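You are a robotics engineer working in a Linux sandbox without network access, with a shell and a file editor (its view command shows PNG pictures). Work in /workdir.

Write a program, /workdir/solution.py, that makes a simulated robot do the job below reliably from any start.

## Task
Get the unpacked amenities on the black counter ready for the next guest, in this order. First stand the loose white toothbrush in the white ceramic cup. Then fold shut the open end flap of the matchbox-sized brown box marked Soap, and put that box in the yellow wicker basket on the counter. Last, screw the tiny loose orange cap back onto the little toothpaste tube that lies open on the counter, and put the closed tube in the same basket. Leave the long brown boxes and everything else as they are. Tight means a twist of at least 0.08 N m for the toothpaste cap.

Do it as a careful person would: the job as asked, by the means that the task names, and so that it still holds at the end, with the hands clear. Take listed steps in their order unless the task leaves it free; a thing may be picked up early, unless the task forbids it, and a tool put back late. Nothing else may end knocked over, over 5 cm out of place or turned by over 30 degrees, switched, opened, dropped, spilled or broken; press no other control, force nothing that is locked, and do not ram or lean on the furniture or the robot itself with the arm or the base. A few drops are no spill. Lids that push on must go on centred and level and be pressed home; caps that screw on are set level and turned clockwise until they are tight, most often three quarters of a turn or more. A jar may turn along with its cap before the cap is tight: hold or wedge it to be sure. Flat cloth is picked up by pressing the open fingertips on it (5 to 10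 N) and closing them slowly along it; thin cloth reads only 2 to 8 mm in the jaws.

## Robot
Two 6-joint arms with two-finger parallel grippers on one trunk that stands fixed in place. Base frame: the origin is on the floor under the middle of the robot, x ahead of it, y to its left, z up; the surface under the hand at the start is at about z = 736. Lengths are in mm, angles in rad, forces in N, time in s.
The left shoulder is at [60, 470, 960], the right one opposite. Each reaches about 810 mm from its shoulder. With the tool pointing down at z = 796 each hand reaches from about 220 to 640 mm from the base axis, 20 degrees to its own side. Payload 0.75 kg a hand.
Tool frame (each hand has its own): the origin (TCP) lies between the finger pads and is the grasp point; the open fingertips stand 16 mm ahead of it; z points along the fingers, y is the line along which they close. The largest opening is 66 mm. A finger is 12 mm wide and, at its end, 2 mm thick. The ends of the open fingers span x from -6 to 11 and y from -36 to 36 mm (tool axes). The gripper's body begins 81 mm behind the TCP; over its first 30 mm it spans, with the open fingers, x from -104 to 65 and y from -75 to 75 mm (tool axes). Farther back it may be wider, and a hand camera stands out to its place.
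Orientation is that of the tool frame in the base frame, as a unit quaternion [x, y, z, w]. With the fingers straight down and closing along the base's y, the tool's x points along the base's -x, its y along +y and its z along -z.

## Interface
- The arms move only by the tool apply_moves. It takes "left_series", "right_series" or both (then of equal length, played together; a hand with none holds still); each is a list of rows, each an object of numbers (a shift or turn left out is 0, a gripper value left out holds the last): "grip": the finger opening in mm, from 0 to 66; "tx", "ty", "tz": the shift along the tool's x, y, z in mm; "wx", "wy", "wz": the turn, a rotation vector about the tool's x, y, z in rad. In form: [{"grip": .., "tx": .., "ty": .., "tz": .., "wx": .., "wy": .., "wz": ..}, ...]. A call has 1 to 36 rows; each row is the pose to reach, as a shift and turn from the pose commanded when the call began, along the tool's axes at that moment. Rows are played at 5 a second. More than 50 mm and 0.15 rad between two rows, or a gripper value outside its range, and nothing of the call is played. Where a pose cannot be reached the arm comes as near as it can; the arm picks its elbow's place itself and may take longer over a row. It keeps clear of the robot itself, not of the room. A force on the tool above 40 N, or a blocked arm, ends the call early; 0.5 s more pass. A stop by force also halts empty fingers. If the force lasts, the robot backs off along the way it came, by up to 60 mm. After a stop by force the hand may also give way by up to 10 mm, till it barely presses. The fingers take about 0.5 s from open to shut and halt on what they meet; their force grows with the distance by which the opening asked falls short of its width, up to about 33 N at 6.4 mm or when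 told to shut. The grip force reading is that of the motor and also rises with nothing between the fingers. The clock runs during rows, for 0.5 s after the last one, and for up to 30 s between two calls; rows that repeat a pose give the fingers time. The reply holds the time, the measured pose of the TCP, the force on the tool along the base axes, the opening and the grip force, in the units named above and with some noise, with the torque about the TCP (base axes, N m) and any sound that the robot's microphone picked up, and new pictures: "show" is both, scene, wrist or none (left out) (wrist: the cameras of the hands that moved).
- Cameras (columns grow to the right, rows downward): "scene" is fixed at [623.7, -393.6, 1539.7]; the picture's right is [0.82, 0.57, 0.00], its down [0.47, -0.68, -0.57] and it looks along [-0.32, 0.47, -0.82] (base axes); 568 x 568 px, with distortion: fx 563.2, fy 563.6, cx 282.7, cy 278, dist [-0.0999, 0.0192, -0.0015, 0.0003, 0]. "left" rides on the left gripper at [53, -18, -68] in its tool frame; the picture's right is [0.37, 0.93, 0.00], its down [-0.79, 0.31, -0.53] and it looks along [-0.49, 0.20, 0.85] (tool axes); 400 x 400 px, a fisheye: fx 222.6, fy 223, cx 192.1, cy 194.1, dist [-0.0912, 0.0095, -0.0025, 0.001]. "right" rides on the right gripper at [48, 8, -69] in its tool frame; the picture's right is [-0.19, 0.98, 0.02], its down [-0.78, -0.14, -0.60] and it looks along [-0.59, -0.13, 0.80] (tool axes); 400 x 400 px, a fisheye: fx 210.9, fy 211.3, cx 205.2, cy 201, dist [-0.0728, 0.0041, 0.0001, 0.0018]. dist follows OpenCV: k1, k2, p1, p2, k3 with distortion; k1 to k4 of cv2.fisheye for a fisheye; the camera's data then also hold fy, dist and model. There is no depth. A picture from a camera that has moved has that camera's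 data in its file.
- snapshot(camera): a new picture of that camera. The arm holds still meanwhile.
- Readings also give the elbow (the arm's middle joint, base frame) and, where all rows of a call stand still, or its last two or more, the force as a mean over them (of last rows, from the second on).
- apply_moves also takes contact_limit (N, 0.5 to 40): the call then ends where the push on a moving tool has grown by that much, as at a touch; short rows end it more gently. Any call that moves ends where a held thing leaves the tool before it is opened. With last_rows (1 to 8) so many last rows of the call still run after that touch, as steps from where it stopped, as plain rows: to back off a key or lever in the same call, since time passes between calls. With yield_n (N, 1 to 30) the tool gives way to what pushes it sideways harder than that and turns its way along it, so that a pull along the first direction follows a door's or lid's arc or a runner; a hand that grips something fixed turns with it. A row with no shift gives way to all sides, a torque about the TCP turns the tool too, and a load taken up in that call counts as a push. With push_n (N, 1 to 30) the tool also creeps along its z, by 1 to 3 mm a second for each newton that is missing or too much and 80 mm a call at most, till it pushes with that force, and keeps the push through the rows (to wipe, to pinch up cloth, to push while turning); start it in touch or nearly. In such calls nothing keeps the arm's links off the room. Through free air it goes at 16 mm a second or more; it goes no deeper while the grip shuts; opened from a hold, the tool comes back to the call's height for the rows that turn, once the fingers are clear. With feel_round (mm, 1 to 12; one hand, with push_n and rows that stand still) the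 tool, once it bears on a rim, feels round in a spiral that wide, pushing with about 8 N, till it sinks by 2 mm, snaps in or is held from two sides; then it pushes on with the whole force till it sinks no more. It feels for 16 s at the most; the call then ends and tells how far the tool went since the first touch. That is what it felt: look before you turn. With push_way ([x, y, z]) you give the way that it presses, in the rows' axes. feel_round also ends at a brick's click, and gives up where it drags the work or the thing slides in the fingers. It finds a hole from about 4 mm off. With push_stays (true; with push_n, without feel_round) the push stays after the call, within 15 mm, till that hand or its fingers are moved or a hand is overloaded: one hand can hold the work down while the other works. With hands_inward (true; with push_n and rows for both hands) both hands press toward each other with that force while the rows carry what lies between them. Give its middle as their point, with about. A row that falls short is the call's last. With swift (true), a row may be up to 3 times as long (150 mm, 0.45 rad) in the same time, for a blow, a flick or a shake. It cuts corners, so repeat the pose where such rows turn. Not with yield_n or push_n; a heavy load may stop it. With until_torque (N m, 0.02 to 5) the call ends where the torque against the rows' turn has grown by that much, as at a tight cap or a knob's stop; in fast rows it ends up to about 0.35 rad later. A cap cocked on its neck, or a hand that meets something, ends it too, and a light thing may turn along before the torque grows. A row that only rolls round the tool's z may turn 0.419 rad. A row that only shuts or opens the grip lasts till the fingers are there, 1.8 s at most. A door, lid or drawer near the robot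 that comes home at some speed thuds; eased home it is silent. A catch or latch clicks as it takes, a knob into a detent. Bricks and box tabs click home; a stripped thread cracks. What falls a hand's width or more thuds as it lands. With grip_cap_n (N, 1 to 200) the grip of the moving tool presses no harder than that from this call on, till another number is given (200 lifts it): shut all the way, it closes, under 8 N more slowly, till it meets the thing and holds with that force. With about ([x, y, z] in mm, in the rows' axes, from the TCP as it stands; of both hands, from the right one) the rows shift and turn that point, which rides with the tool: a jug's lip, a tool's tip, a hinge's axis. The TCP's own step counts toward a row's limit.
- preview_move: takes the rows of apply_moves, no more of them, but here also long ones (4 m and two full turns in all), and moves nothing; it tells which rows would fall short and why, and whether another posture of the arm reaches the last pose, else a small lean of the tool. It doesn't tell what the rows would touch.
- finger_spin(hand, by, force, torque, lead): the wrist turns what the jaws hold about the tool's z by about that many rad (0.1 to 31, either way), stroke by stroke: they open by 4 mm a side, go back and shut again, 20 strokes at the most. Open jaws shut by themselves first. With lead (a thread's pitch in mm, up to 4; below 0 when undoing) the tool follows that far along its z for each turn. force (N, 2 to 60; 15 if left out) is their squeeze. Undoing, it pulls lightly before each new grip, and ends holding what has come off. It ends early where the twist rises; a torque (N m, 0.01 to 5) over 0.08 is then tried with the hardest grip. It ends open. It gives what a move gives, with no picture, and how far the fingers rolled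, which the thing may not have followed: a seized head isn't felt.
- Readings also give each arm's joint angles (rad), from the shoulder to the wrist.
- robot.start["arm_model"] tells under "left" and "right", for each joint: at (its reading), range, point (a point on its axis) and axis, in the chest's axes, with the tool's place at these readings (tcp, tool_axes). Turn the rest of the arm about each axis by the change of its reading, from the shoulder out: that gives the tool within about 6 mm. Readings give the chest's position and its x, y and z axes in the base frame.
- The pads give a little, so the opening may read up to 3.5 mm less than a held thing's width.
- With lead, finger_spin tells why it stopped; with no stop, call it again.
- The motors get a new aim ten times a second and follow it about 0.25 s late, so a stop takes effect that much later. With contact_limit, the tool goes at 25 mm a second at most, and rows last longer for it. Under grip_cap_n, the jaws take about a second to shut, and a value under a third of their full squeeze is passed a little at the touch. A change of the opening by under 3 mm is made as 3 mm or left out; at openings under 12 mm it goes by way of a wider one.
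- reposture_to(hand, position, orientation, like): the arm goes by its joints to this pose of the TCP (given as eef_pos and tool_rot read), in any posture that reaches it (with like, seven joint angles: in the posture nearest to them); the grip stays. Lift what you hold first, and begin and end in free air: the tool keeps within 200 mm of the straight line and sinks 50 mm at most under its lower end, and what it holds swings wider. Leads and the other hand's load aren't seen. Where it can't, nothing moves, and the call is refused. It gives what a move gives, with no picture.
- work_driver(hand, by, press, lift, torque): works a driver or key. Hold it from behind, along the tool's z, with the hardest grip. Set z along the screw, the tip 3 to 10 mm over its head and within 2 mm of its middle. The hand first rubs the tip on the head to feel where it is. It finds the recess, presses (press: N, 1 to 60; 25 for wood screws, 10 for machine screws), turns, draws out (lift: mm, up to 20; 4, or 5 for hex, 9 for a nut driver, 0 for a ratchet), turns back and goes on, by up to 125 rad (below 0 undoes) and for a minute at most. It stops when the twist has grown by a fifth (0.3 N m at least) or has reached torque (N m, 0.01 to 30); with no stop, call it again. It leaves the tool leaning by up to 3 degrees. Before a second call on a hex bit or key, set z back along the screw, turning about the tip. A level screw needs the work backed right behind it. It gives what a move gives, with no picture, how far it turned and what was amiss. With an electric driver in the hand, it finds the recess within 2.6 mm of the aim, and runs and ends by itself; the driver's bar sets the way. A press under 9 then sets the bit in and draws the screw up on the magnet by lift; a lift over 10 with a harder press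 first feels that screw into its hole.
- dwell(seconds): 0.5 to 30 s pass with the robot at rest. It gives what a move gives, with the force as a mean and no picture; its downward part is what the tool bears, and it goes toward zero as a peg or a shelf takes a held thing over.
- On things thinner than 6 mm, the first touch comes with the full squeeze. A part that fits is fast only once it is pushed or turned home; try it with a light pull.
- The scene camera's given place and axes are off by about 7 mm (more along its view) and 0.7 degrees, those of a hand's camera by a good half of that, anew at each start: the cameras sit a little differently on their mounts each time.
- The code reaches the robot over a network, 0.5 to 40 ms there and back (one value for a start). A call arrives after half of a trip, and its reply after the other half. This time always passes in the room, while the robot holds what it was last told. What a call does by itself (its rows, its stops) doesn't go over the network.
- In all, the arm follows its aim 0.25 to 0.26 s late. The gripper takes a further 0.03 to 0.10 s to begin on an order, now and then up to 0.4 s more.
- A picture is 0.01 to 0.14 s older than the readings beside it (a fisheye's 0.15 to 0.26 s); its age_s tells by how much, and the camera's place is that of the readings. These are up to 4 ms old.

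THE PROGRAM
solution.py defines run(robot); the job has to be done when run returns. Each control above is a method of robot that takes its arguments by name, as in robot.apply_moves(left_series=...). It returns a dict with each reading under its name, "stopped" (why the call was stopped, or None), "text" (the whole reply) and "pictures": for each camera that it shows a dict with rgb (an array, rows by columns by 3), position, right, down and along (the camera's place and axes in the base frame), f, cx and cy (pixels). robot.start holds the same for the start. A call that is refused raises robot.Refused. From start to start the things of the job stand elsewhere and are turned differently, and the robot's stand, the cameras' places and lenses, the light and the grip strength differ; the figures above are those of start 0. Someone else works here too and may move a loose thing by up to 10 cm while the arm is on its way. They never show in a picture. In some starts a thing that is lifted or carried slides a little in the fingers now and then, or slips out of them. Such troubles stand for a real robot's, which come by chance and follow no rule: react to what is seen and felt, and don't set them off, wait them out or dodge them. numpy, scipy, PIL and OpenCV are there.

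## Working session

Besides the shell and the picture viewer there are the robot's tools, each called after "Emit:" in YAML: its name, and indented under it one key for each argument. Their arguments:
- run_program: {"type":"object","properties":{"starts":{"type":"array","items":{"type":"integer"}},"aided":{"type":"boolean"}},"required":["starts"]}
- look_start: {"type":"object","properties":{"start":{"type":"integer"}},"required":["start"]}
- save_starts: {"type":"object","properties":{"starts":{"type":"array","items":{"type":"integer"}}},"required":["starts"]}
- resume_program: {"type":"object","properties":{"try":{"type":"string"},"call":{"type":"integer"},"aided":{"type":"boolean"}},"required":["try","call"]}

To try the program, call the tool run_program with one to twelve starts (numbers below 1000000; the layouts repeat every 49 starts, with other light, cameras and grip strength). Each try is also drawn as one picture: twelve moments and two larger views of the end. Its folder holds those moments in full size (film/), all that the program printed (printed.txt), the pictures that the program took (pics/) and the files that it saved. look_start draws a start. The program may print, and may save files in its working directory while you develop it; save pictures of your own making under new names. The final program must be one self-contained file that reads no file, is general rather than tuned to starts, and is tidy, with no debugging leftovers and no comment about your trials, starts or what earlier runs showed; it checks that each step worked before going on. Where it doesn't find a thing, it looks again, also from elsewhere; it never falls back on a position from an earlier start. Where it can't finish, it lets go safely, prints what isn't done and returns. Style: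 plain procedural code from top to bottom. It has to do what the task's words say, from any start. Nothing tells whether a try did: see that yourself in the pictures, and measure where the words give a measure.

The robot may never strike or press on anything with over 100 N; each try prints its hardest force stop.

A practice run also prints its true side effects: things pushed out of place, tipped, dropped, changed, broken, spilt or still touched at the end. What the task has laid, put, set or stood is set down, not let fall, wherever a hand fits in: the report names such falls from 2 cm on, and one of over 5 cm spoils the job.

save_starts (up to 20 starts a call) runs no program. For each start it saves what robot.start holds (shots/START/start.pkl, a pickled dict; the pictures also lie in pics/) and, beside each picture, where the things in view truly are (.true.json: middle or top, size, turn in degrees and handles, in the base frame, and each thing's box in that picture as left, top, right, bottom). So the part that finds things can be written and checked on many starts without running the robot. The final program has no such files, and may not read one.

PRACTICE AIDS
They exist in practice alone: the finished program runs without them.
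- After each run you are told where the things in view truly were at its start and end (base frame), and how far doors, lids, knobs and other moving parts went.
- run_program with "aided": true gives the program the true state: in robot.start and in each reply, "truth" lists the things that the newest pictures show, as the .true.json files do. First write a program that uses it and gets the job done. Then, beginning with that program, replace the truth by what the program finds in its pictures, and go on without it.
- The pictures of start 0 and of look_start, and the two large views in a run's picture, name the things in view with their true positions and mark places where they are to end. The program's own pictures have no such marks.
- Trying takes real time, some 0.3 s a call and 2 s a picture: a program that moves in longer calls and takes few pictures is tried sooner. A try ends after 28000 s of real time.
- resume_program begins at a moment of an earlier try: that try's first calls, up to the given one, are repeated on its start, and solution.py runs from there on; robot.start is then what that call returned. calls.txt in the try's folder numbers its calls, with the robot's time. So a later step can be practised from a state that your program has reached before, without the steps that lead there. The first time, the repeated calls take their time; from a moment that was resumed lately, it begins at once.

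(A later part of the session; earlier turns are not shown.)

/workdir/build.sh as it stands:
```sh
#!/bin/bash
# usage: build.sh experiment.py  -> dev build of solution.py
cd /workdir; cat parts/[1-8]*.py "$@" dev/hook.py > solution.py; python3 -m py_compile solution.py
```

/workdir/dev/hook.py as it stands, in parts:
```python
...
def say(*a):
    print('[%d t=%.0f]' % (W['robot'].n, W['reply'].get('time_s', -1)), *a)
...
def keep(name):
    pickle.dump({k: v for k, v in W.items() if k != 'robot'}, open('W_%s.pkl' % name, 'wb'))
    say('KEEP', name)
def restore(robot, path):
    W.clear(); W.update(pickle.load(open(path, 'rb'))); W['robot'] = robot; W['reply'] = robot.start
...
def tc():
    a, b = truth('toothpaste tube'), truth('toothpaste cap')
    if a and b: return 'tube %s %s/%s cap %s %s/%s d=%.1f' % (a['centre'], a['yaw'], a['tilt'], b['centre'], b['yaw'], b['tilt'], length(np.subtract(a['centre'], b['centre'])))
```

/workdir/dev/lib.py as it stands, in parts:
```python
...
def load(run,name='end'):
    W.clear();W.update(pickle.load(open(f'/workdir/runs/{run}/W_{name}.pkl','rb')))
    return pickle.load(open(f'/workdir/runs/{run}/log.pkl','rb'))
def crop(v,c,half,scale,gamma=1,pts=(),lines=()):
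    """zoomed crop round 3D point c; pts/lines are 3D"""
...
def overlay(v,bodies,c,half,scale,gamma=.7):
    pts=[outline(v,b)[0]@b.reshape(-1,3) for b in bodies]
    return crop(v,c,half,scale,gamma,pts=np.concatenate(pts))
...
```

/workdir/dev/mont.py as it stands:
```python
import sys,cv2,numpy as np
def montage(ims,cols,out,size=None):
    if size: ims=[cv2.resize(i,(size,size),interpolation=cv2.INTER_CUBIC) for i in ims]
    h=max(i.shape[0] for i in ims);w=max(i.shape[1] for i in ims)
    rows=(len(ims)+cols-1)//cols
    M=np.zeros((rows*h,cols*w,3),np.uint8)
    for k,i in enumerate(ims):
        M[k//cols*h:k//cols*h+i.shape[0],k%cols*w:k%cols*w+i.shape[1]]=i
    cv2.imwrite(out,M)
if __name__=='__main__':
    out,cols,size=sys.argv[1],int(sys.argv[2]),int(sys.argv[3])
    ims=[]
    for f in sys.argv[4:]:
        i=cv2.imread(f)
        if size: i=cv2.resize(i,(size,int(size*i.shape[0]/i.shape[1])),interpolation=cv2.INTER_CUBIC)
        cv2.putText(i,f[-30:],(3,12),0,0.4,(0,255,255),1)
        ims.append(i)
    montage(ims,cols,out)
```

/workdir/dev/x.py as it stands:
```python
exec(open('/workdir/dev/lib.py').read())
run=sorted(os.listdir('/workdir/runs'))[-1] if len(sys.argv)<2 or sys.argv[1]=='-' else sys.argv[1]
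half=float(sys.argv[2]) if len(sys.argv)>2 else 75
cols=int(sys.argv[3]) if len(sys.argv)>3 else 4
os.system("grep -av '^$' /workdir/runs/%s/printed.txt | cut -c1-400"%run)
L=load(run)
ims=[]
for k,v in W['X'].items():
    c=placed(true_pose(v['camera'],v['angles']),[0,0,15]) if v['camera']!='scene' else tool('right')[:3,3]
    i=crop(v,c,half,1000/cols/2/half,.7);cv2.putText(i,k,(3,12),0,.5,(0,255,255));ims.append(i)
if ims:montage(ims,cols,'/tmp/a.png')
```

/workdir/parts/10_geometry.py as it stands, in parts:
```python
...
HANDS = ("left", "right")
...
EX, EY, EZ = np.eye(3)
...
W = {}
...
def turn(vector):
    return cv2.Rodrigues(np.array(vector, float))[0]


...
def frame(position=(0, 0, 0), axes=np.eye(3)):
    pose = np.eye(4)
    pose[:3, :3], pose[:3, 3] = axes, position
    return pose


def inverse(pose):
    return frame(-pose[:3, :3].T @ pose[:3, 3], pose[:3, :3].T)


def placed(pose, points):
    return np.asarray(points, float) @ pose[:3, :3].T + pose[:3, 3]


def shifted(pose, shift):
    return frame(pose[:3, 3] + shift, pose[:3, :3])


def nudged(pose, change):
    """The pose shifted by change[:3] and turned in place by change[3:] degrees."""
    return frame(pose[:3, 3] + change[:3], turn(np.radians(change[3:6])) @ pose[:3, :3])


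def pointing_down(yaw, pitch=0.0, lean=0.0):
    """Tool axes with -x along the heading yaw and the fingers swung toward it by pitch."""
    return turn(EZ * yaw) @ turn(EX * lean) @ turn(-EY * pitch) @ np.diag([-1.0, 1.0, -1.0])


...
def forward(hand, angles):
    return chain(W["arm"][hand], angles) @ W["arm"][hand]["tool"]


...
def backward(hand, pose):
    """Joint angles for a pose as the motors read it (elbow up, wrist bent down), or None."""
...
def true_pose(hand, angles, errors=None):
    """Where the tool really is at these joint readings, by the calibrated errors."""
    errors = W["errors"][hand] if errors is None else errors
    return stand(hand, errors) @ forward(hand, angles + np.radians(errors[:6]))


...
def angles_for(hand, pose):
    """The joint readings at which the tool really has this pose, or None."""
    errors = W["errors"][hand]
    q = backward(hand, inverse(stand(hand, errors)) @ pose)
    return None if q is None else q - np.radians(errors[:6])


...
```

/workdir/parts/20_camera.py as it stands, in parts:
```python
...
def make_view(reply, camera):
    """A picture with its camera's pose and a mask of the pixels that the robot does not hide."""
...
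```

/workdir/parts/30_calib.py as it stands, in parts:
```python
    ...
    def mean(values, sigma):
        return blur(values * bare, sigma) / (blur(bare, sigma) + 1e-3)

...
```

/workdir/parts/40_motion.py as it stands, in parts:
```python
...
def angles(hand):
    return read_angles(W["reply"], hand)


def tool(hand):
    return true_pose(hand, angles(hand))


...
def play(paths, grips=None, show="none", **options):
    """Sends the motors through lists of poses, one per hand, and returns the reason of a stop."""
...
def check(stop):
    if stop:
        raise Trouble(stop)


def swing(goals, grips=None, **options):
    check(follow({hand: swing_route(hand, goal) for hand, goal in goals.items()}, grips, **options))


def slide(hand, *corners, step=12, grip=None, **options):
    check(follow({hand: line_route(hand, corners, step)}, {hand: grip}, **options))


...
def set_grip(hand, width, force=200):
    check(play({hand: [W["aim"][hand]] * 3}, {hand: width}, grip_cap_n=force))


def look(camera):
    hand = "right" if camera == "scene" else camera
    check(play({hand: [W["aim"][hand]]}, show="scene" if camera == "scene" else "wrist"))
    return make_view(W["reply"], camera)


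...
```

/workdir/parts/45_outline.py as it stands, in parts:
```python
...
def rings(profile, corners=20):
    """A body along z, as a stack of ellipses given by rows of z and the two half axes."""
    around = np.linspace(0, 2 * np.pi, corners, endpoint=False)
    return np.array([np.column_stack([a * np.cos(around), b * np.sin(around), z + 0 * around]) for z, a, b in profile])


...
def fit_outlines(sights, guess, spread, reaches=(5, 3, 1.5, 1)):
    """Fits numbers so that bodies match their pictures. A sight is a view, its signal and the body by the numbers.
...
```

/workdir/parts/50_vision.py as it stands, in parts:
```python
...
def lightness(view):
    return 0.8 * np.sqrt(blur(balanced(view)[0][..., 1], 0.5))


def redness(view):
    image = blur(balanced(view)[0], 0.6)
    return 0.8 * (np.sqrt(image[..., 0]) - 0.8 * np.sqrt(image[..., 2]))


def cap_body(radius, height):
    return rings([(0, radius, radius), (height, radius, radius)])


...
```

```bash
cd /workdir && cat >> dev/lib.py <<'E'
COL=[(255,0,0),(0,160,0),(0,0,255),(200,0,200),(0,170,220),(180,180,0),(0,0,0),(120,120,120)]
def plot(Y,w=1000,h=260,lo=None,hi=None):
    Y=np.array(Y,float);lo=Y.min() if lo is None else lo;hi=Y.max() if hi is None else hi;im=np.full((h,w,3),255,np.uint8)
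    cv2.line(im,(0,int((hi)/(hi-lo)*(h-1))),(w,int((hi)/(hi-lo)*(h-1))),(220,220,220))
    for k,y in enumerate(Y.T):cv2.polylines(im,[np.c_[np.linspace(0,w-1,len(y)),(hi-y)/(hi-lo)*(h-1)].astype(np.int32)],False,COL[k%8],1,cv2.LINE_AA)
    cv2.putText(im,'%.2f..%.2f'%(lo,hi),(3,12),0,.4,(0,0,0));return im
E
cat > /tmp/a.py <<'E'
exec(open('/workdir/dev/lib.py').read())
L=load('012_start0');D=np.array(W['D'])
montage([plot(np.c_[D[:,k],D[:,2].sum(1)]) for k in (0,1)]+[plot([r['left_mean force'] for _,_,r in L[2:]])],1,'/tmp/a.png')
E
python3 /tmp/a.py
```

```text
(no output)
```

View /tmp/a.png

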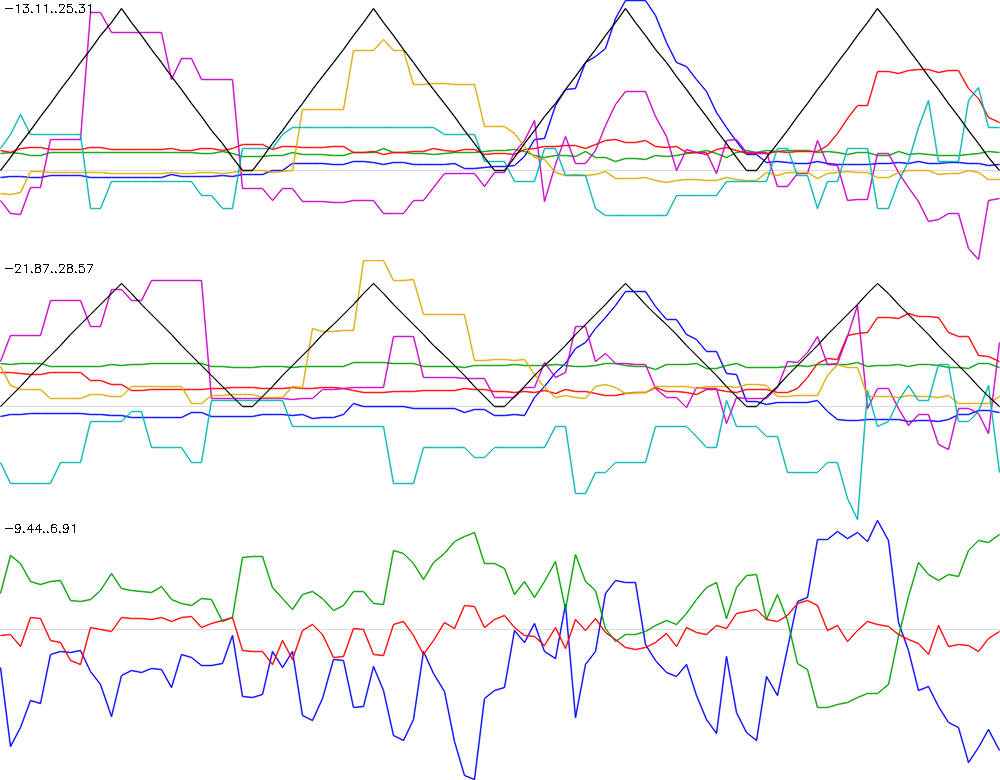

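```bash
cd /workdir && cat > exp/m.py <<'E'
def both():
    return np.append(angles('left'), angles('right'))
def look_both():
    check(play({h: [W['aim'][h]] for h in HANDS}, show='wrist'))
    return [make_view(W['reply'], h) for h in HANDS]
def held(view, hand, x):
    pose = view['hands'][hand][0] @ (W['neck'] @ nudged(np.eye(4), np.append(x[:5], 0)) if hand == 'left' else nudged(W['cap'], np.array([x[5], x[6], x[7], 0, x[8], 0])))
    return shifted(pose, x[9:12] * ((hand == 'right') - (view['camera'] == 'right')))
def measure(views):
    sights = []
    for v in views:
        sights += [(v, lightness(v), lambda x, v=v: placed(held(v, 'left', x), W['tube'])), (v, redness(v), lambda x, v=v: placed(held(v, 'right', x), W['capb']))]
    x, q = fit_outlines(sights, np.zeros(12), np.array([1.5, 1, 2, 3, 3, 2, .3, 2, 3, 1.5, 1.5, 1.5]), (3, 2, 1))
    return x, q
def gap(q, x):
    v = {'camera': 'left', 'hands': {'left': [true_pose('left', q[:6])], 'right': [true_pose('right', q[6:])]}}
    N = inverse(held(v, 'left', x)) @ held(v, 'right', x)
    return np.append(N[:3, 3], N[:2, 2])
E
cat > exp/e9.py <<'E'
def run(robot):
    restore(robot, '/workdir/runs/007_start0/W_held.pkl')
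    z = W['counter']; r = np.radians
    W['X'] = X = {}
    W['tube'] = rings([(0, 3.25, 3.25), (-6, 3.25, 3.25), (-8, 6.85, 6.85), (-35, 4.5, 7.65), (-65.9, 0.8, 10.6)])
    W['capb'] = cap_body(6.0, -11.2); W['cap'] = frame([-1.3, 0, 17])
    R0 = frame((350, 0, z + 170), pointing_down(r(90), r(55)))
    N = R0 @ frame(EZ * 33, np.diag([1., -1, -1]))
    R = R0 @ frame(axes=turn(EZ * r(180)))
    swing({'left': N @ inverse(W['neck']), 'right': R @ frame(-EZ * 50)}, rest=5)
    slide('right', R, rest=5)
    V = []
    for k, a in enumerate((0, -1.57, -1.57, -0.8)):
        if a: slide('right', tool('right') @ frame(axes=turn(EZ * a)), rest=5)
        V += look_both(); X['l%d' % k], X['r%d' % k] = V[-2:]
        say(angles('right'), tc())
    W['x'], q = measure(V)
    say(W['x'], np.array(q), gap(both(), W['x']))
E
sed -i 's/return 0.8 \* (np.sqrt(image\[..., 0\]) - 0.8 \* np.sqrt(image\[..., 2\]))/return 0.8 * (np.sqrt(image[..., 0]) - 0.6 * np.sqrt(image[..., 2]))/' parts/50_vision.py; ./build.sh exp/m.py exp/e9.py
```

```text
(no output)
```

Emit:
resume_program:
  try: "007_start0"
  call: 37
  aided: true

```text
start 0: the program ran to its end; ended at 107 s after 12 calls; force stops 0; side effects: toothpaste is still touched; toothpaste/cap is still touched; picture: runs/013_start0/film.png
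truly, at the start (base frame, mm): toothbrush middle [408.0, -126.0, 743.0], turned -18.0 degrees; toothbrush cup top [565.0, -154.0, 742.0], turned -86.0 degrees; right end flap middle [313.0, 146.0, 757.0], turned to 121.2 degrees (shut 0.0, open 165.0); soap box middle [317.0, 180.0, 744.0], turned -97.0 degrees; counter basket middle [539.0, 101.0, 771.0], turned 82.0 degrees; toothpaste tube middle [339.0, -27.0, 743.0], turned 4.0 degrees; toothpaste cap middle [310.0, -42.0, 742.0], turned -67.0 degrees; shampoo bottle cap middle [585.0, 262.0, 804.0], turned -46.0 degrees; toothbrush cup middle [565.0, -154.0, 786.0], turned -86.0 degrees; body wash bottle cap middle [595.0, 323.0, 804.0], turned -58.0 degrees; small shampoo bottle middle [585.0, 262.0, 772.0], turned -46.0 degrees; lotion bottle cap middle [576.0, 392.0, 804.0], turned -55.0 degrees
truly, at the end (base frame, mm): toothbrush middle [408.0, -126.0, 743.0], turned -18.0 degrees; toothbrush cup top [565.0, -154.0, 742.0], turned -86.0 degrees; right end flap middle [313.0, 146.0, 757.0], turned to 121.2 degrees (shut 0.0, open 165.0); soap box middle [317.0, 180.0, 744.0], turned -97.0 degrees; counter basket middle [539.0, 101.0, 771.0], turned 82.0 degrees; toothpaste tube middle [348.0, 58.0, 875.0], turned 2.0 degrees; toothpaste cap middle [344.0, 15.0, 900.0], turned 53.0 degrees; left end flap middle [320.0, 205.0, 744.0], turned to -0.0 degrees (shut 0.0, open 165.0); toothbrush cup middle [565.0, -154.0, 786.0], turned -86.0 degrees; shampoo bottle cap middle [585.0, 262.0, 804.0], turned -46.0 degrees; small shampoo bottle middle [585.0, 262.0, 772.0], turned -46.0 degrees; left end flap middle [647.0, -86.0, 742.0], turned to -0.0 degrees (shut 0.0, open 165.0); body wash bottle cap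 middle [595.0, 323.0, 804.0], turned -58.0 degrees; small body wash bottle middle [595.0, 323.0, 772.0], turned -58.0 degrees; comb box middle [651.0, -182.0, 742.0], turned 92.0 degrees; lotion bottle cap middle [576.0, 392.0, 804.0], turned -55.0 degrees
truly, parts that move: right end flap turns from 0 (shut) to 165 (open) degrees: 121.2 at the start, 121.2 to 121.2 on the way, 121.2 at the end; left end flap turns from 0 (shut) to 165 (open) degrees: -0 at the start, -0 to -0 on the way, -0 at the end; left end flap turns from 0 (shut) to 165 (open) degrees: -0 at the start, -0 to -0 on the way, -0 at the end; left end flap turns from 0 (shut) to 165 (open) degrees: -0 at the start, -0 to -0 on the way, -0 at the end
```

```bash
cd /workdir && python3 dev/x.py; cat > /tmp/a.py <<'E'
exec(open('/workdir/dev/lib.py').read());exec(open('/workdir/exp/m.py').read())
L=load('013_start0');X=W['X'];x=W['x']
ims=[]
for k in sorted(X):
    v=X[k];ims.append(overlay(v,[placed(held(v,'left',x),W['tube']),placed(held(v,'right',x),W['capb'])],placed(held(v,'left',x),EZ*4),50,2.5))
montage(ims,4,'/tmp/a.png')
for k in range(4):
    y,q=measure([X['l%d'%k],X['r%d'%k]]);print(y,gap(both(),y))
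E
python3 /tmp/a.py
```

```text
[4 t=90] [0.84 0.44 1.79 1.42 0.56 1.29] tube [348.0, 58.0, 875.0] 2.0/55 cap [345.0, 14.0, 899.0] -168.0/55 d=50.2
[7 t=96] [ 0.84  0.44  1.78  1.42  0.57 -0.28] tube [348.0, 58.0, 875.0] 2.0/55 cap [345.0, 16.0, 901.0] -57.0/55 d=49.5
[10 t=103] [ 0.84  0.44  1.79  1.41  0.57 -1.85] tube [348.0, 58.0, 875.0] 2.0/55 cap [345.0, 16.0, 901.0] 13.0/55 d=49.5
[12 t=107] [ 0.84  0.44  1.78  1.4   0.57 -2.64] tube [348.0, 58.0, 875.0] 2.0/55 cap [344.0, 15.0, 900.0] 53.0/55 d=49.9
[12 t=107] [ 0.68  0.58 -0.32  0.57  0.91  0.1   0.11 -1.03  0.55 -0.44  0.84 -0.73] [0.93 0.92 0.96 0.9  0.88 0.9  0.52 0.24 0.89 0.95 0.   0.   0.89 0.93 0.   0.2 ] [ 4.03 -5.29 12.22  0.02 -0.01]
[12 t=107] KEEP end
[ 0.93  0.66 -0.42  0.42  0.97  0.19 -0.16 -0.43  0.47 -0.14  0.36 -0.21] [ 3.48 -4.86 12.38  0.02 -0.01]
[ 0.3   0.69 -0.34  0.38  0.45 -0.33  0.05 -0.47 -0.51 -0.81 -0.04 -0.26] [ 4.26 -6.09 12.62 -0.   -0.02]
[ 1.    0.48 -0.3   0.68  1.31 -0.11  0.02  0.16  1.06 -0.5   0.1  -0.  ] [ 3.24 -5.33 12.04  0.03 -0.01]
[ 0.71  0.53 -0.29  0.68  1.11 -0.78 -0.02 -0.27 -0.35 -0.19 -0.11 -0.81] [ 3.86 -5.52 12.17  0.01 -0.02]
```

View /tmp/a.png

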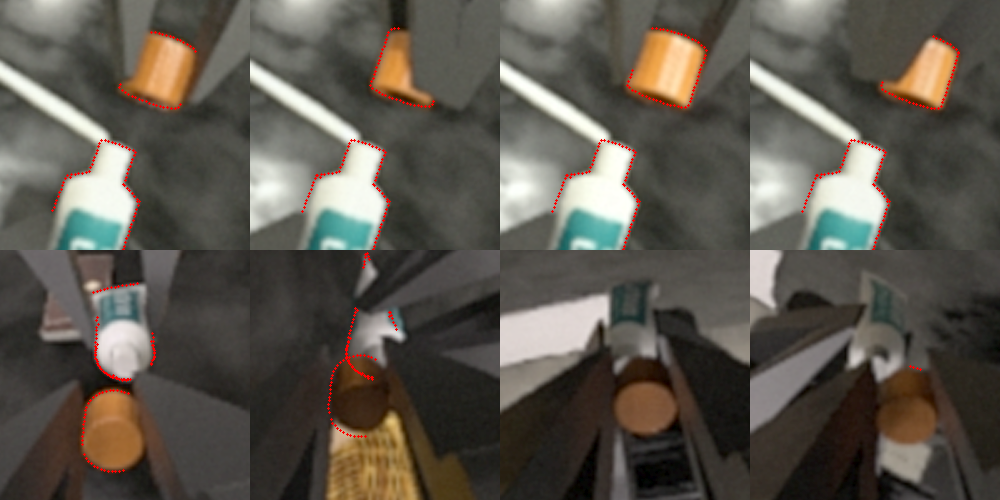

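```bash
cd /workdir && cat > exp/e10.py <<'E'
def run(robot):
    restore(robot, '/workdir/runs/013_start0/W_end.pkl')
    W['X'] = X = {}; x = W['x']
    v = {'camera': 'left', 'hands': {h: [tool(h)] for h in HANDS}}
    N = held(v, 'left', x); g = gap(both(), x)
    goal = shifted(tool('right'), -N[:3, :3] @ g[:3])
    def aim(d, off): return forward('right', angles_for('right', shifted(goal, N[:3, :3] @ [*off, d])) + W['sag']['right'])
    off = np.zeros(2)
    print((angles_for('right', shifted(goal, -N[:3, 2] * 10)) - angles_for('right', goal)) * 1000)
    for n in range(7):
        play({'right': [aim(d, off) for d in (20, 30, 40, 40, 35, 30, 25, 20, 16, 13, 11, 10, 10, 10, 10)]})
        out = [gap(both(), x)[:3]]
        for d in (8, 6, 4, 2):
            play({'right': [aim(d + 1, off)] + [aim(d, off)] * 4})
            out.append(gap(both(), x)[:3])
        print(off.round(1), *np.round(out, 1))
        if n in (0, 3): off = off - np.mean(out, 0)[:2]
E
./build.sh exp/m.py exp/e10.py; tail -1 runs/013_start0/calls.txt
```

```text
49 107.1 s apply_moves
```

Emit:
resume_program:
  try: "013_start0"
  call: 49

```text
start 0: the program ran to its end; ended at 176 s after 35 calls; force stops 0; side effects: toothpaste is still touched; toothpaste/cap is still touched; picture: runs/014_start0/film.png
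truly, at the start (base frame, mm): toothbrush middle [408.0, -126.0, 743.0], turned -18.0 degrees; toothbrush cup top [565.0, -154.0, 742.0], turned -86.0 degrees; right end flap middle [313.0, 146.0, 757.0], turned to 121.2 degrees (shut 0.0, open 165.0); soap box middle [317.0, 180.0, 744.0], turned -97.0 degrees; counter basket middle [539.0, 101.0, 771.0], turned 82.0 degrees; toothpaste tube middle [339.0, -27.0, 743.0], turned 4.0 degrees; toothpaste cap middle [310.0, -42.0, 742.0], turned -67.0 degrees; shampoo bottle cap middle [585.0, 262.0, 804.0], turned -46.0 degrees; toothbrush cup middle [565.0, -154.0, 786.0], turned -86.0 degrees; body wash bottle cap middle [595.0, 323.0, 804.0], turned -58.0 degrees; small shampoo bottle middle [585.0, 262.0, 772.0], turned -46.0 degrees; lotion bottle cap middle [576.0, 392.0, 804.0], turned -55.0 degrees
truly, at the end (base frame, mm): toothbrush middle [408.0, -126.0, 743.0], turned -18.0 degrees; toothbrush cup top [565.0, -154.0, 742.0], turned -86.0 degrees; right end flap middle [313.0, 146.0, 757.0], turned to 121.2 degrees (shut 0.0, open 165.0); soap box middle [317.0, 180.0, 744.0], turned -97.0 degrees; counter basket middle [539.0, 101.0, 771.0], turned 82.0 degrees; toothpaste tube middle [348.0, 59.0, 875.0], turned 1.0 degrees; toothpaste cap middle [348.0, 20.0, 901.0], turned 55.0 degrees; left end flap middle [320.0, 205.0, 744.0], turned to -0.0 degrees (shut 0.0, open 165.0); toothbrush cup middle [565.0, -154.0, 786.0], turned -86.0 degrees; shampoo bottle cap middle [585.0, 262.0, 804.0], turned -46.0 degrees; small shampoo bottle middle [585.0, 262.0, 772.0], turned -46.0 degrees; left end flap middle [647.0, -86.0, 742.0], turned to -0.0 degrees (shut 0.0, open 165.0); body wash bottle cap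 middle [595.0, 323.0, 804.0], turned -58.0 degrees; small body wash bottle middle [595.0, 323.0, 772.0], turned -58.0 degrees; comb box middle [651.0, -182.0, 742.0], turned 92.0 degrees; lotion bottle cap middle [576.0, 392.0, 804.0], turned -55.0 degrees
truly, parts that move: right end flap turns from 0 (shut) to 165 (open) degrees: 121.2 at the start, 121.2 to 121.2 on the way, 121.2 at the end; left end flap turns from 0 (shut) to 165 (open) degrees: -0 at the start, -0 to -0 on the way, -0 at the end; left end flap turns from 0 (shut) to 165 (open) degrees: -0 at the start, -0 to -0 on the way, -0 at the end; left end flap turns from 0 (shut) to 165 (open) degrees: -0 at the start, -0 to -0 on the way, -0 at the end; right end flap turns from 0 (shut) to 165 (open) degrees: 121.2 at the start, 121.2 to 121.2 on the way, 121.2 at the end; right end flap turns from 0 (shut) to 165 (open) degrees: -0 at the start, -0 to -0 on the way, -0 at the end
```

```bash
cd /workdir && python3 dev/x.py | tr -s ' '
```

```text
[ 12.64 27.21 -25.88 7.04 -10.16 0.69]
[0. 0.] [-5.6 1.4 16.4] [-5.8 1.4 14.6] [-5.4 0.7 12. ] [-5. 0.8 9.7] [-6.2 1.3 7.4]
[ 5.6 -1.1] [-0.8 -0.3 16.6] [-0.3 -0.5 13.9] [-0.3 -0.8 11.9] [-0.7 0.1 8.9] [-0.3 0.4 7.7]
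[ 5.6 -1.1] [ 0.1 -0.6 16.2] [-0.2 -0.8 14.3] [ 0.1 -0.5 11. ] [ 0.1 -0. 10.1] [-0.4 0.1 8.8]
[ 5.6 -1.1] [-1.3 -0.3 17. ] [-0.7 -0.2 14.3] [-0.5 -0.3 12.6] [-0.4 -0.5 10.5] [-0.5 -0.5 8.1]
[ 6.3 -0.8] [ 0.1 -0.1 17. ] [ 0.5 0. 14.3] [-0.7 -0.5 12.4] [-0.5 0.3 10.5] [-0.6 0.2 8.5]
[ 6.3 -0.8] [ 0.3 -0.2 17.4] [-0.5 -0.3 15. ] [-0.2 -0.4 13.2] [-0.4 0.4 9.9] [ 0.3 -0.6 8.3]
[ 6.3 -0.8] [-0.6 -1.2 16.8] [-0.5 -0.6 15.1] [-0.2 -0.8 12.6] [ 0.6 -0.2 10.7] [ 0.7 -0.6 8.8]
[35 t=176] KEEP end
```

```bash
cd /workdir && cat > exp/e11.py <<'E'
def run(robot):
    restore(robot, '/workdir/runs/014_start0/W_end.pkl')
    W['X'] = X = {}; x = W['x']
    n = (tool('left') @ W['neck'])[:3, 2]
    def rep(k):
        r = W['reply']; say(k, gap(both(), x)[:3], 'q7 %.2f' % angles('right')[5], 'F %.1f %.1f' % (n @ r['right_wrist_force'], n @ r['left_wrist_force']), 'T %.2f %.2f' % (n @ r['right_wrist_torque'], n @ r['left_wrist_torque']), tc())
    for k in range(8):
        A = W['aim']['right']
        play({'right': [shifted(A, -n * 1)] + [shifted(A, -n * 2)] * 4})
        if k > 2: X['i%d' % k] = look('left')
        rep(k)
    keep('in')
    for k in range(7):
        A = W['aim']['right']
        play({'right': [A @ frame(axes=turn(EZ * a)) for a in np.linspace(0.1, 0.8, 8)]})
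        X['t%d' % k] = look('left'); rep(k)
E
./build.sh exp/m.py exp/e11.py; tail -1 runs/014_start0/calls.txt; cat > dev/n.py <<'E'
exec(open('/workdir/dev/lib.py').read())
run=sorted(os.listdir('/workdir/runs'))[-1] if len(sys.argv)<2 or sys.argv[1]=='-' else sys.argv[1]
os.system("grep -av '^$' /workdir/runs/%s/printed.txt | tr -s ' ' | cut -c1-300"%run)
L=load(run)
ims=[]
for k,v in W['X'].items():
    i=crop(v,(v['hands']['left'][0]@W['neck'])[:3,3],41,2,.7);cv2.putText(i,k,(3,12),0,.5,(0,255,255));ims.append(i)
if ims:montage(ims,6,'/tmp/a.png')
E
```

```text
84 176.1 s apply_moves
```

Emit:
resume_program:
  try: "014_start0"
  call: 84
  aided: true

```text
start 0: the program ran to its end; ended at 213 s after 27 calls; force stops 0; side effects: toothpaste is still touched; toothpaste/cap is still touched; picture: runs/015_start0/film.png
truly, at the start (base frame, mm): toothbrush middle [408.0, -126.0, 743.0], turned -18.0 degrees; toothbrush cup top [565.0, -154.0, 742.0], turned -86.0 degrees; right end flap middle [313.0, 146.0, 757.0], turned to 121.2 degrees (shut 0.0, open 165.0); soap box middle [317.0, 180.0, 744.0], turned -97.0 degrees; counter basket middle [539.0, 101.0, 771.0], turned 82.0 degrees; toothpaste tube middle [339.0, -27.0, 743.0], turned 4.0 degrees; toothpaste cap middle [310.0, -42.0, 742.0], turned -67.0 degrees; shampoo bottle cap middle [585.0, 262.0, 804.0], turned -46.0 degrees; toothbrush cup middle [565.0, -154.0, 786.0], turned -86.0 degrees; body wash bottle cap middle [595.0, 323.0, 804.0], turned -58.0 degrees; small shampoo bottle middle [585.0, 262.0, 772.0], turned -46.0 degrees; lotion bottle cap middle [576.0, 392.0, 804.0], turned -55.0 degrees
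truly, at the end (base frame, mm): toothbrush middle [408.0, -126.0, 743.0], turned -18.0 degrees; toothbrush cup top [565.0, -154.0, 742.0], turned -86.0 degrees; right end flap middle [313.0, 146.0, 757.0], turned to 121.2 degrees (shut 0.0, open 165.0); soap box middle [317.0, 180.0, 744.0], turned -97.0 degrees; counter basket middle [539.0, 101.0, 771.0], turned 82.0 degrees; toothpaste tube middle [351.0, 63.0, 874.0], turned 1.0 degrees; toothpaste cap middle [351.0, 34.0, 892.0], turned 121.0 degrees; toothbrush cup middle [565.0, -154.0, 786.0], turned -86.0 degrees; shampoo bottle cap middle [585.0, 262.0, 804.0], turned -46.0 degrees; small shampoo bottle middle [585.0, 262.0, 772.0], turned -46.0 degrees; left end flap middle [647.0, -86.0, 742.0], turned to -0.0 degrees (shut 0.0, open 165.0); body wash bottle cap middle [595.0, 323.0, 804.0], turned -58.0 degrees; small body wash bottle middle [595.0, 323.0, 772.0], turned -58.0 degrees; comb box middle [651.0, -182.0, 742.0], turned 92.0 degrees; lotion bottle cap middle [576.0, 392.0, 804.0], turned -55.0 degrees; right end flap middle [714.0, -80.0, 745.0], turned to -0.0 degrees (shut 0.0, open 165.0)
truly, parts that move: right end flap turns from 0 (shut) to 165 (open) degrees: 121.2 at the start, 121.2 to 121.2 on the way, 121.2 at the end; left end flap turns from 0 (shut) to 165 (open) degrees: -0 at the start, -0 to -0 on the way, -0 at the end; left end flap turns from 0 (shut) to 165 (open) degrees: -0 at the start, -0 to -0 on the way, -0 at the end; right end flap turns from 0 (shut) to 165 (open) degrees: 121.2 at the start, 121.2 to 121.2 on the way, 121.2 at the end; right end flap turns from 0 (shut) to 165 (open) degrees: -0 at the start, -0 to -0 on the way, -0 at the end; left end flap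 turns from 0 (shut) to 165 (open) degrees: -0 at the start, -0 to -0 on the way, -0 at the end
```

```bash
cd /workdir && python3 dev/n.py
```

```text
[1 t=178] 0 [-0.44 -0.51 6.91] q7 -2.66 F 11.5 0.5 T -0.03 0.14 tube [348.0, 59.0, 875.0] 1.0/55 cap [349.0, 22.0, 901.0] 56.0/56 d=45.2
[2 t=179] 1 [-0.14 -0.81 4.79] q7 -2.66 F 11.9 0.5 T 0.11 0.15 tube [348.0, 59.0, 875.0] 1.0/55 cap [348.0, 24.0, 899.0] 56.0/56 d=42.4
[3 t=181] 2 [0.37 0.12 2.74] q7 -2.66 F 12.9 0.3 T 0.07 0.11 tube [348.0, 59.0, 875.0] 1.0/55 cap [349.0, 25.0, 898.0] 56.0/56 d=41.1
[5 t=183] 3 [ 0.94 -0.3 0.68] q7 -2.66 F 11.9 -0.2 T 0.10 0.15 tube [348.0, 59.0, 875.0] 1.0/55 cap [349.0, 27.0, 896.0] 56.0/56 d=38.3
[7 t=185] 4 [0.37 0.03 0.44] q7 -2.66 F 13.4 -0.2 T 0.09 0.07 tube [349.0, 60.0, 875.0] 2.0/55 cap [350.0, 28.0, 896.0] 56.0/56 d=38.3
[9 t=188] 5 [0.46 0.36 0.48] q7 -2.66 F 15.3 -1.8 T 0.09 -0.05 tube [350.0, 61.0, 875.0] 2.0/55 cap [351.0, 29.0, 896.0] 55.0/56 d=38.3
[11 t=190] 6 [0.3 0.32 0.07] q7 -2.66 F 16.0 -2.1 T 0.02 -0.10 tube [351.0, 62.0, 874.0] 2.0/55 cap [352.0, 30.0, 896.0] 55.0/56 d=38.8
[13 t=192] 7 [-0.17 0.8 0.13] q7 -2.66 F 17.8 -3.7 T -0.05 -0.21 tube [352.0, 63.0, 874.0] 2.0/55 cap [354.0, 31.0, 896.0] 55.0/56 d=38.9
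[13 t=192] KEEP in
[15 t=195] 0 [-0.79 -0.47 0.08] q7 -1.86 F 16.9 -2.7 T 0.10 -0.24 tube [353.0, 64.0, 874.0] 2.0/51 cap [354.0, 33.0, 896.0] 14.0/56 d=38.0
[17 t=198] 1 [-1.38 -0.19 -3.26] q7 -1.06 F 11.0 -2.1 T -0.02 0.04 tube [352.0, 63.0, 874.0] 3.0/54 cap [353.0, 35.0, 894.0] -12.0/54 d=34.4
[19 t=201] 2 [-0.45 -0.02 -3.66] q7 -0.25 F 9.9 -1.9 T 0.06 0.01 tube [352.0, 63.0, 874.0] 3.0/56 cap [353.0, 34.0, 893.0] -54.0/56 d=34.7
[21 t=204] 3 [ 0.46 -0.12 -4.1 ] q7 0.55 F 6.6 -1.0 T 0.08 0.11 tube [351.0, 63.0, 874.0] 2.0/58 cap [352.0, 34.0, 892.0] -129.0/57 d=34.1
[23 t=207] 4 [ 0.39 -0.21 -4.45] q7 1.34 F 8.6 -1.5 T -0.02 0.06 tube [351.0, 63.0, 874.0] 2.0/58 cap [352.0, 34.0, 892.0] -168.0/58 d=34.1
[25 t=210] 5 [ 0.69 -0.32 -4.73] q7 2.13 F 8.5 -0.7 T 0.02 0.14 tube [351.0, 63.0, 874.0] 1.0/58 cap [351.0, 34.0, 892.0] 165.0/57 d=34.1
[27 t=213] 6 [-0.05 -0.55 -5.02] q7 2.93 F 7.5 -0.8 T 0.17 0.25 tube [351.0, 63.0, 874.0] 1.0/56 cap [351.0, 34.0, 892.0] 121.0/56 d=34.1
[27 t=213] KEEP end
```

View /tmp/a.png

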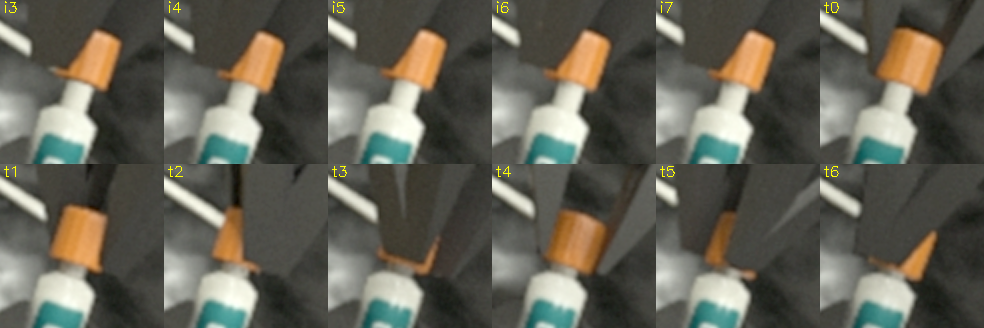

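```bash
cd /workdir && cat > exp/e12.py <<'E'
def run(robot):
    restore(robot, '/workdir/runs/015_start0/W_end.pkl')
    W['X'] = X = {}; x = W['x']
    n = (tool('left') @ W['neck'])[:3, 2]
    def rep(k):
        r = W['reply']; say(k, gap(both(), x)[:3], 'q7 %.3f lag %.3f' % (angles('right')[5], backward('right', W['aim']['right'])[5] - angles('right')[5]), 'F %.1f %.1f' % (n @ r['right_wrist_force'], n @ r['left_wrist_force']), 'T %.2f %.2f' % (n @ r['right_wrist_torque'], n @ r['left_wrist_torque']), r['left_opening'], r['right_opening'], r['right_grasp_force'], tc())
    set_grip('right', 20); rep('open')
    A = W['aim']['right']
    play({'right': [A @ frame(axes=turn(-EZ * a)) for a in np.linspace(0.3, 5.4, 18)]}); rep('back')
    X['b'] = look('left')
    set_grip('right', 0, 200); rep('shut')
    for k in range(9):
        A = W['aim']['right']
        play({'right': [A @ frame(axes=turn(EZ * a)) for a in np.linspace(0.1, 0.5, 5)]})
        X['t%d' % k] = look('left'); rep(k)
E
./build.sh exp/m.py exp/e12.py; tail -1 runs/015_start0/calls.txt
```

```text
111 212.9 s apply_moves
```

Emit:
resume_program:
  try: "015_start0"
  call: 111
  aided: true

```text
start 0: the program ran to its end; ended at 242 s after 22 calls; force stops 0; side effects: toothpaste is still touched; toothpaste/cap is still touched; picture: runs/016_start0/film.png
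truly, at the start (base frame, mm): toothbrush middle [408.0, -126.0, 743.0], turned -18.0 degrees; toothbrush cup top [565.0, -154.0, 742.0], turned -86.0 degrees; right end flap middle [313.0, 146.0, 757.0], turned to 121.2 degrees (shut 0.0, open 165.0); soap box middle [317.0, 180.0, 744.0], turned -97.0 degrees; counter basket middle [539.0, 101.0, 771.0], turned 82.0 degrees; toothpaste tube middle [339.0, -27.0, 743.0], turned 4.0 degrees; toothpaste cap middle [310.0, -42.0, 742.0], turned -67.0 degrees; shampoo bottle cap middle [585.0, 262.0, 804.0], turned -46.0 degrees; toothbrush cup middle [565.0, -154.0, 786.0], turned -86.0 degrees; body wash bottle cap middle [595.0, 323.0, 804.0], turned -58.0 degrees; small shampoo bottle middle [585.0, 262.0, 772.0], turned -46.0 degrees; lotion bottle cap middle [576.0, 392.0, 804.0], turned -55.0 degrees
truly, at the end (base frame, mm): toothbrush middle [408.0, -126.0, 743.0], turned -18.0 degrees; toothbrush cup top [565.0, -154.0, 742.0], turned -86.0 degrees; right end flap middle [313.0, 146.0, 757.0], turned to 121.2 degrees (shut 0.0, open 165.0); soap box middle [317.0, 180.0, 744.0], turned -97.0 degrees; counter basket middle [539.0, 101.0, 771.0], turned 82.0 degrees; toothpaste tube middle [350.0, 61.0, 875.0], turned 1.0 degrees; toothpaste cap middle [351.0, 34.0, 892.0], turned -161.0 degrees; left end flap middle [320.0, 205.0, 744.0], turned to -0.0 degrees (shut 0.0, open 165.0); toothbrush cup middle [565.0, -154.0, 786.0], turned -86.0 degrees; shampoo bottle cap middle [585.0, 262.0, 804.0], turned -46.0 degrees; small shampoo bottle middle [585.0, 262.0, 772.0], turned -46.0 degrees; left end flap middle [647.0, -86.0, 742.0], turned to -0.0 degrees (shut 0.0, open 165.0); body wash bottle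 cap middle [595.0, 323.0, 804.0], turned -58.0 degrees; small body wash bottle middle [595.0, 323.0, 772.0], turned -58.0 degrees; comb box middle [651.0, -182.0, 742.0], turned 92.0 degrees; lotion bottle cap middle [576.0, 392.0, 804.0], turned -55.0 degrees
truly, parts that move: right end flap turns from 0 (shut) to 165 (open) degrees: 121.2 at the start, 121.2 to 121.2 on the way, 121.2 at the end; left end flap turns from 0 (shut) to 165 (open) degrees: -0 at the start, -0 to -0 on the way, -0 at the end; left end flap turns from 0 (shut) to 165 (open) degrees: -0 at the start, -0 to -0 on the way, -0 at the end; right end flap turns from 0 (shut) to 165 (open) degrees: 121.2 at the start, 121.2 to 121.2 on the way, 121.2 at the end; right end flap turns from 0 (shut) to 165 (open) degrees: -0 at the start, -0 to -0 on the way, -0 at the end; left end flap turns from 0 (shut) to 165 (open) degrees: -0 at the start, -0 to -0 on the way, -0 at the end
```

```bash
cd /workdir && python3 dev/n.py
```

```text
[1 t=214] open [ 0.48 -1.16 -6.19] q7 2.941 lag -0.002 F 5.8 -0.1 T -0.05 0.24 13.2 19.8 0.1 tube [350.0, 62.0, 874.0] 1.0/56 cap [350.0, 34.0, 892.0] 122.0/56 d=33.3
[2 t=218] back [-1.58 -0.33 -6.24] q7 -2.450 lag -0.009 F 5.2 0.2 T -0.08 0.27 13.2 19.8 0.0 tube [350.0, 62.0, 874.0] 1.0/56 cap [350.0, 34.0, 892.0] 122.0/56 d=33.3
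[4 t=221] shut [-1.12 -0.98 -6.4 ] q7 -2.456 lag -0.003 F 7.6 -1.0 T -0.10 0.11 13.2 10.6 33.0 tube [350.0, 62.0, 873.0] 2.0/55 cap [351.0, 34.0, 893.0] 121.0/55 d=34.4
[6 t=223] 0 [-1.62 -0.45 -6.62] q7 -1.967 lag 0.009 F 5.3 -0.8 T -0.05 0.17 13.2 10.6 32.9 tube [350.0, 62.0, 873.0] 1.0/55 cap [351.0, 34.0, 893.0] 75.0/55 d=34.4
[8 t=225] 1 [-0.97 0.28 -6.37] q7 -1.456 lag -0.002 F 9.6 -0.8 T -0.03 0.13 13.2 10.6 33.1 tube [350.0, 62.0, 874.0] 1.0/56 cap [351.0, 34.0, 893.0] 37.0/56 d=33.9
[10 t=228] 2 [-0.59 0.93 -6.6 ] q7 -0.969 lag 0.010 F 6.8 0.3 T 0.13 -0.10 13.2 10.6 33.1 tube [350.0, 62.0, 874.0] 2.0/56 cap [351.0, 34.0, 893.0] 15.0/56 d=33.9
[12 t=230] 3 [-0.05 1.14 -6.76] q7 -0.466 lag 0.007 F 8.1 0.9 T 0.18 -0.14 13.2 10.6 32.8 tube [350.0, 62.0, 874.0] 2.0/56 cap [351.0, 34.0, 893.0] -1.0/56 d=33.9
[14 t=233] 4 [ 0.6 1.06 -7.16] q7 0.040 lag -0.000 F 4.0 0.5 T -0.01 0.07 12.9 10.6 33.3 tube [350.0, 62.0, 874.0] 2.0/56 cap [351.0, 34.0, 893.0] -19.0/57 d=33.9
[16 t=235] 5 [ 0.79 0.62 -7.36] q7 0.525 lag 0.014 F 4.2 -0.2 T 0.13 0.03 13.2 10.6 32.9 tube [351.0, 61.0, 874.0] 1.0/56 cap [351.0, 34.0, 893.0] -45.0/57 d=33.0
[18 t=238] 6 [ 1.09 0.02 -7.5 ] q7 1.023 lag 0.015 F 2.0 0.9 T 0.17 0.02 13.2 10.6 33.5 tube [351.0, 61.0, 875.0] 1.0/56 cap [351.0, 34.0, 893.0] -91.0/57 d=32.4
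[20 t=240] 7 [ 1.49 -0.68 -7.79] q7 1.527 lag 0.011 F 5.8 -0.5 T 0.18 -0.02 13.2 10.6 32.7 tube [350.0, 61.0, 875.0] 1.0/57 cap [351.0, 34.0, 893.0] -135.0/56 d=32.5
[22 t=242] 8 [ 1.85 -1.05 -8.04] q7 2.040 lag -0.002 F 6.2 1.2 T -0.05 -0.07 13.2 10.6 33.3 tube [350.0, 61.0, 875.0] 1.0/58 cap [351.0, 34.0, 892.0] -161.0/56 d=31.9
[22 t=242] KEEP end
```

View /tmp/a.png

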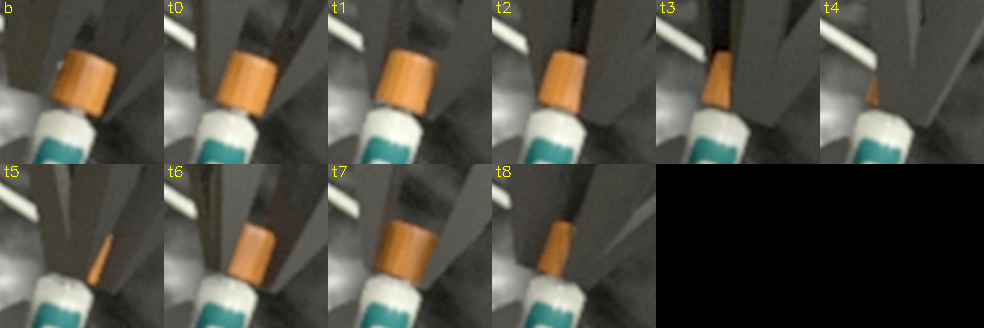

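```bash
cd /workdir && sed -i "s#015_start0#016_start0#; s#A @ frame(axes=turn(-EZ \* a))#A @ frame(-EZ * 6 if a < 2 else -EZ * 1.5, turn(-EZ * a))#" exp/e12.py && ./build.sh exp/m.py exp/e12.py; tail -1 runs/016_start0/calls.txt
```

```text
133 242.1 s apply_moves
```

Emit:
resume_program:
  try: "016_start0"
  call: 133
  aided: true

```text
start 0: the program ran to its end; ended at 244 s after 2 calls; force stops 0; side effects: toothpaste is still touched; picture: runs/017_start0/film.png
truly, at the start (base frame, mm): toothbrush middle [408.0, -126.0, 743.0], turned -18.0 degrees; toothbrush cup top [565.0, -154.0, 742.0], turned -86.0 degrees; right end flap middle [313.0, 146.0, 757.0], turned to 121.2 degrees (shut 0.0, open 165.0); soap box middle [317.0, 180.0, 744.0], turned -97.0 degrees; counter basket middle [539.0, 101.0, 771.0], turned 82.0 degrees; toothpaste tube middle [339.0, -27.0, 743.0], turned 4.0 degrees; toothpaste cap middle [310.0, -42.0, 742.0], turned -67.0 degrees; shampoo bottle cap middle [585.0, 262.0, 804.0], turned -46.0 degrees; toothbrush cup middle [565.0, -154.0, 786.0], turned -86.0 degrees; body wash bottle cap middle [595.0, 323.0, 804.0], turned -58.0 degrees; small shampoo bottle middle [585.0, 262.0, 772.0], turned -46.0 degrees; lotion bottle cap middle [576.0, 392.0, 804.0], turned -55.0 degrees
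truly, at the end (base frame, mm): toothbrush middle [408.0, -126.0, 743.0], turned -18.0 degrees; toothbrush cup top [565.0, -154.0, 742.0], turned -86.0 degrees; right end flap middle [313.0, 146.0, 757.0], turned to 121.2 degrees (shut 0.0, open 165.0); soap box middle [317.0, 180.0, 744.0], turned -97.0 degrees; counter basket middle [539.0, 101.0, 771.0], turned 82.0 degrees; toothpaste tube middle [350.0, 61.0, 875.0], turned 1.0 degrees; toothpaste cap middle [351.0, 34.0, 892.0], turned -161.0 degrees; left end flap middle [320.0, 205.0, 744.0], turned to -0.0 degrees (shut 0.0, open 165.0); toothbrush cup middle [565.0, -154.0, 786.0], turned -86.0 degrees; shampoo bottle cap middle [585.0, 262.0, 804.0], turned -46.0 degrees; small shampoo bottle middle [585.0, 262.0, 772.0], turned -46.0 degrees; left end flap middle [647.0, -86.0, 742.0], turned to -0.0 degrees (shut 0.0, open 165.0); body wash bottle cap middle [595.0, 323.0, 804.0], turned -58.0 degrees; small body wash bottle middle [595.0, 323.0, 772.0], turned -58.0 degrees; comb box middle [651.0, -182.0, 742.0], turned 92.0 degrees; lotion bottle cap middle [576.0, 392.0, 804.0], turned -55.0 degrees
truly, parts that move: right end flap turns from 0 (shut) to 165 (open) degrees: 121.2 at the start, 121.2 to 121.2 on the way, 121.2 at the end; right end flap turns from 0 (shut) to 165 (open) degrees: 121.2 at the start, 121.2 to 121.2 on the way, 121.2 at the end; left end flap turns from 0 (shut) to 165 (open) degrees: -0 at the start, -0 to -0 on the way, -0 at the end; right end flap turns from 0 (shut) to 165 (open) degrees: -0 at the start, -0 to -0 on the way, -0 at the end; left end flap turns from 0 (shut) to 165 (open) degrees: -0 at the start, -0 to -0 on the way, -0 at the end; left end flap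 turns from 0 (shut) to 165 (open) degrees: -0 at the start, -0 to -0 on the way, -0 at the end
```

```bash
cd /workdir && python3 dev/n.py
```

```text
[1 t=244] open [ 1.2 -1.01 -8. ] q7 2.033 lag 0.005 F 5.5 0.9 T 0.10 0.07 13.2 20.5 0.1 tube [350.0, 61.0, 875.0] 1.0/58 cap [351.0, 34.0, 892.0] -161.0/58 d=31.9
Traceback (most recent call last):
 File "solution.py", line 725, in run
 _run(Spy(robot))
 ~~~~^^^^^^^^^^^^
 File "solution.py", line 686, in run
 play({'right': [A @ frame(-EZ * 6 if a < 2 else -EZ * 1.5, turn(-EZ * a)) for a in np.linspace(0.3, 5.4, 18)]}); rep('back')
 ~~~~^^^^^^^^^^^^^^^^^^^^^^^^^^^^^^^^^^^^^^^^^^^^^^^^^^^^^^^^^^^^^^^^^^^^^^^^^^^^^^^^^^^^^^^^^^^^^^^^^^^^^^^^^^^
 File "solution.py", line 410, in play
 reply = W["reply"] = W["robot"].apply_moves(show=show if first + 20 >= count else "none", **rows, **options)
 ~~~~~~~~~~~~~~~~~~~~~~^^^^^^^^^^^^^^^^^^^^^^^^^^^^^^^^^^^^^^^^^^^^^^^^^^^^^^^^^^^^^^^^^
 File "solution.py", line 703, in call
 r = getattr(s.r, name)(**kw); s.n += 1
Refused: row 1 steps farther than a row can; nothing moved
[1 t=244] KEEP end
```

View /tmp/a.png

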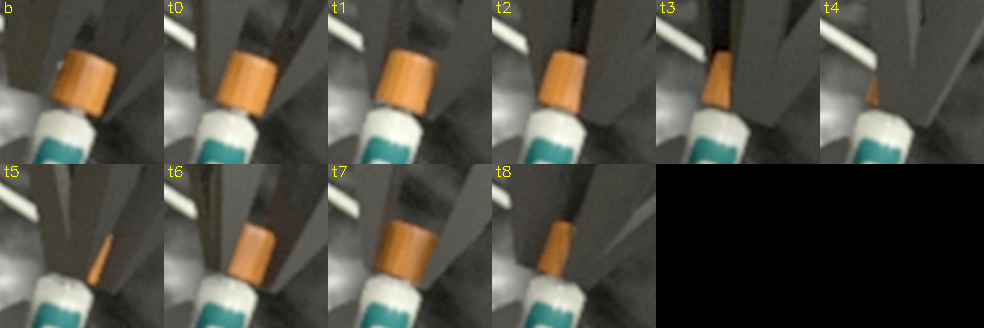

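```bash
cd /workdir && python3 - <<'E'
p='exp/e12.py';s=open(p).read()
s=s.replace("[A @ frame(-EZ * 6 if a < 2 else -EZ * 1.5, turn(-EZ * a)) for a in np.linspace(0.3, 5.4, 18)]","[A @ frame(-EZ * 7, turn(-EZ * a)) for a in np.linspace(0, 4.8, 17)]")
open(p,'w').write(s)
E
./build.sh exp/m.py exp/e12.py
```

```text
(no output)
```

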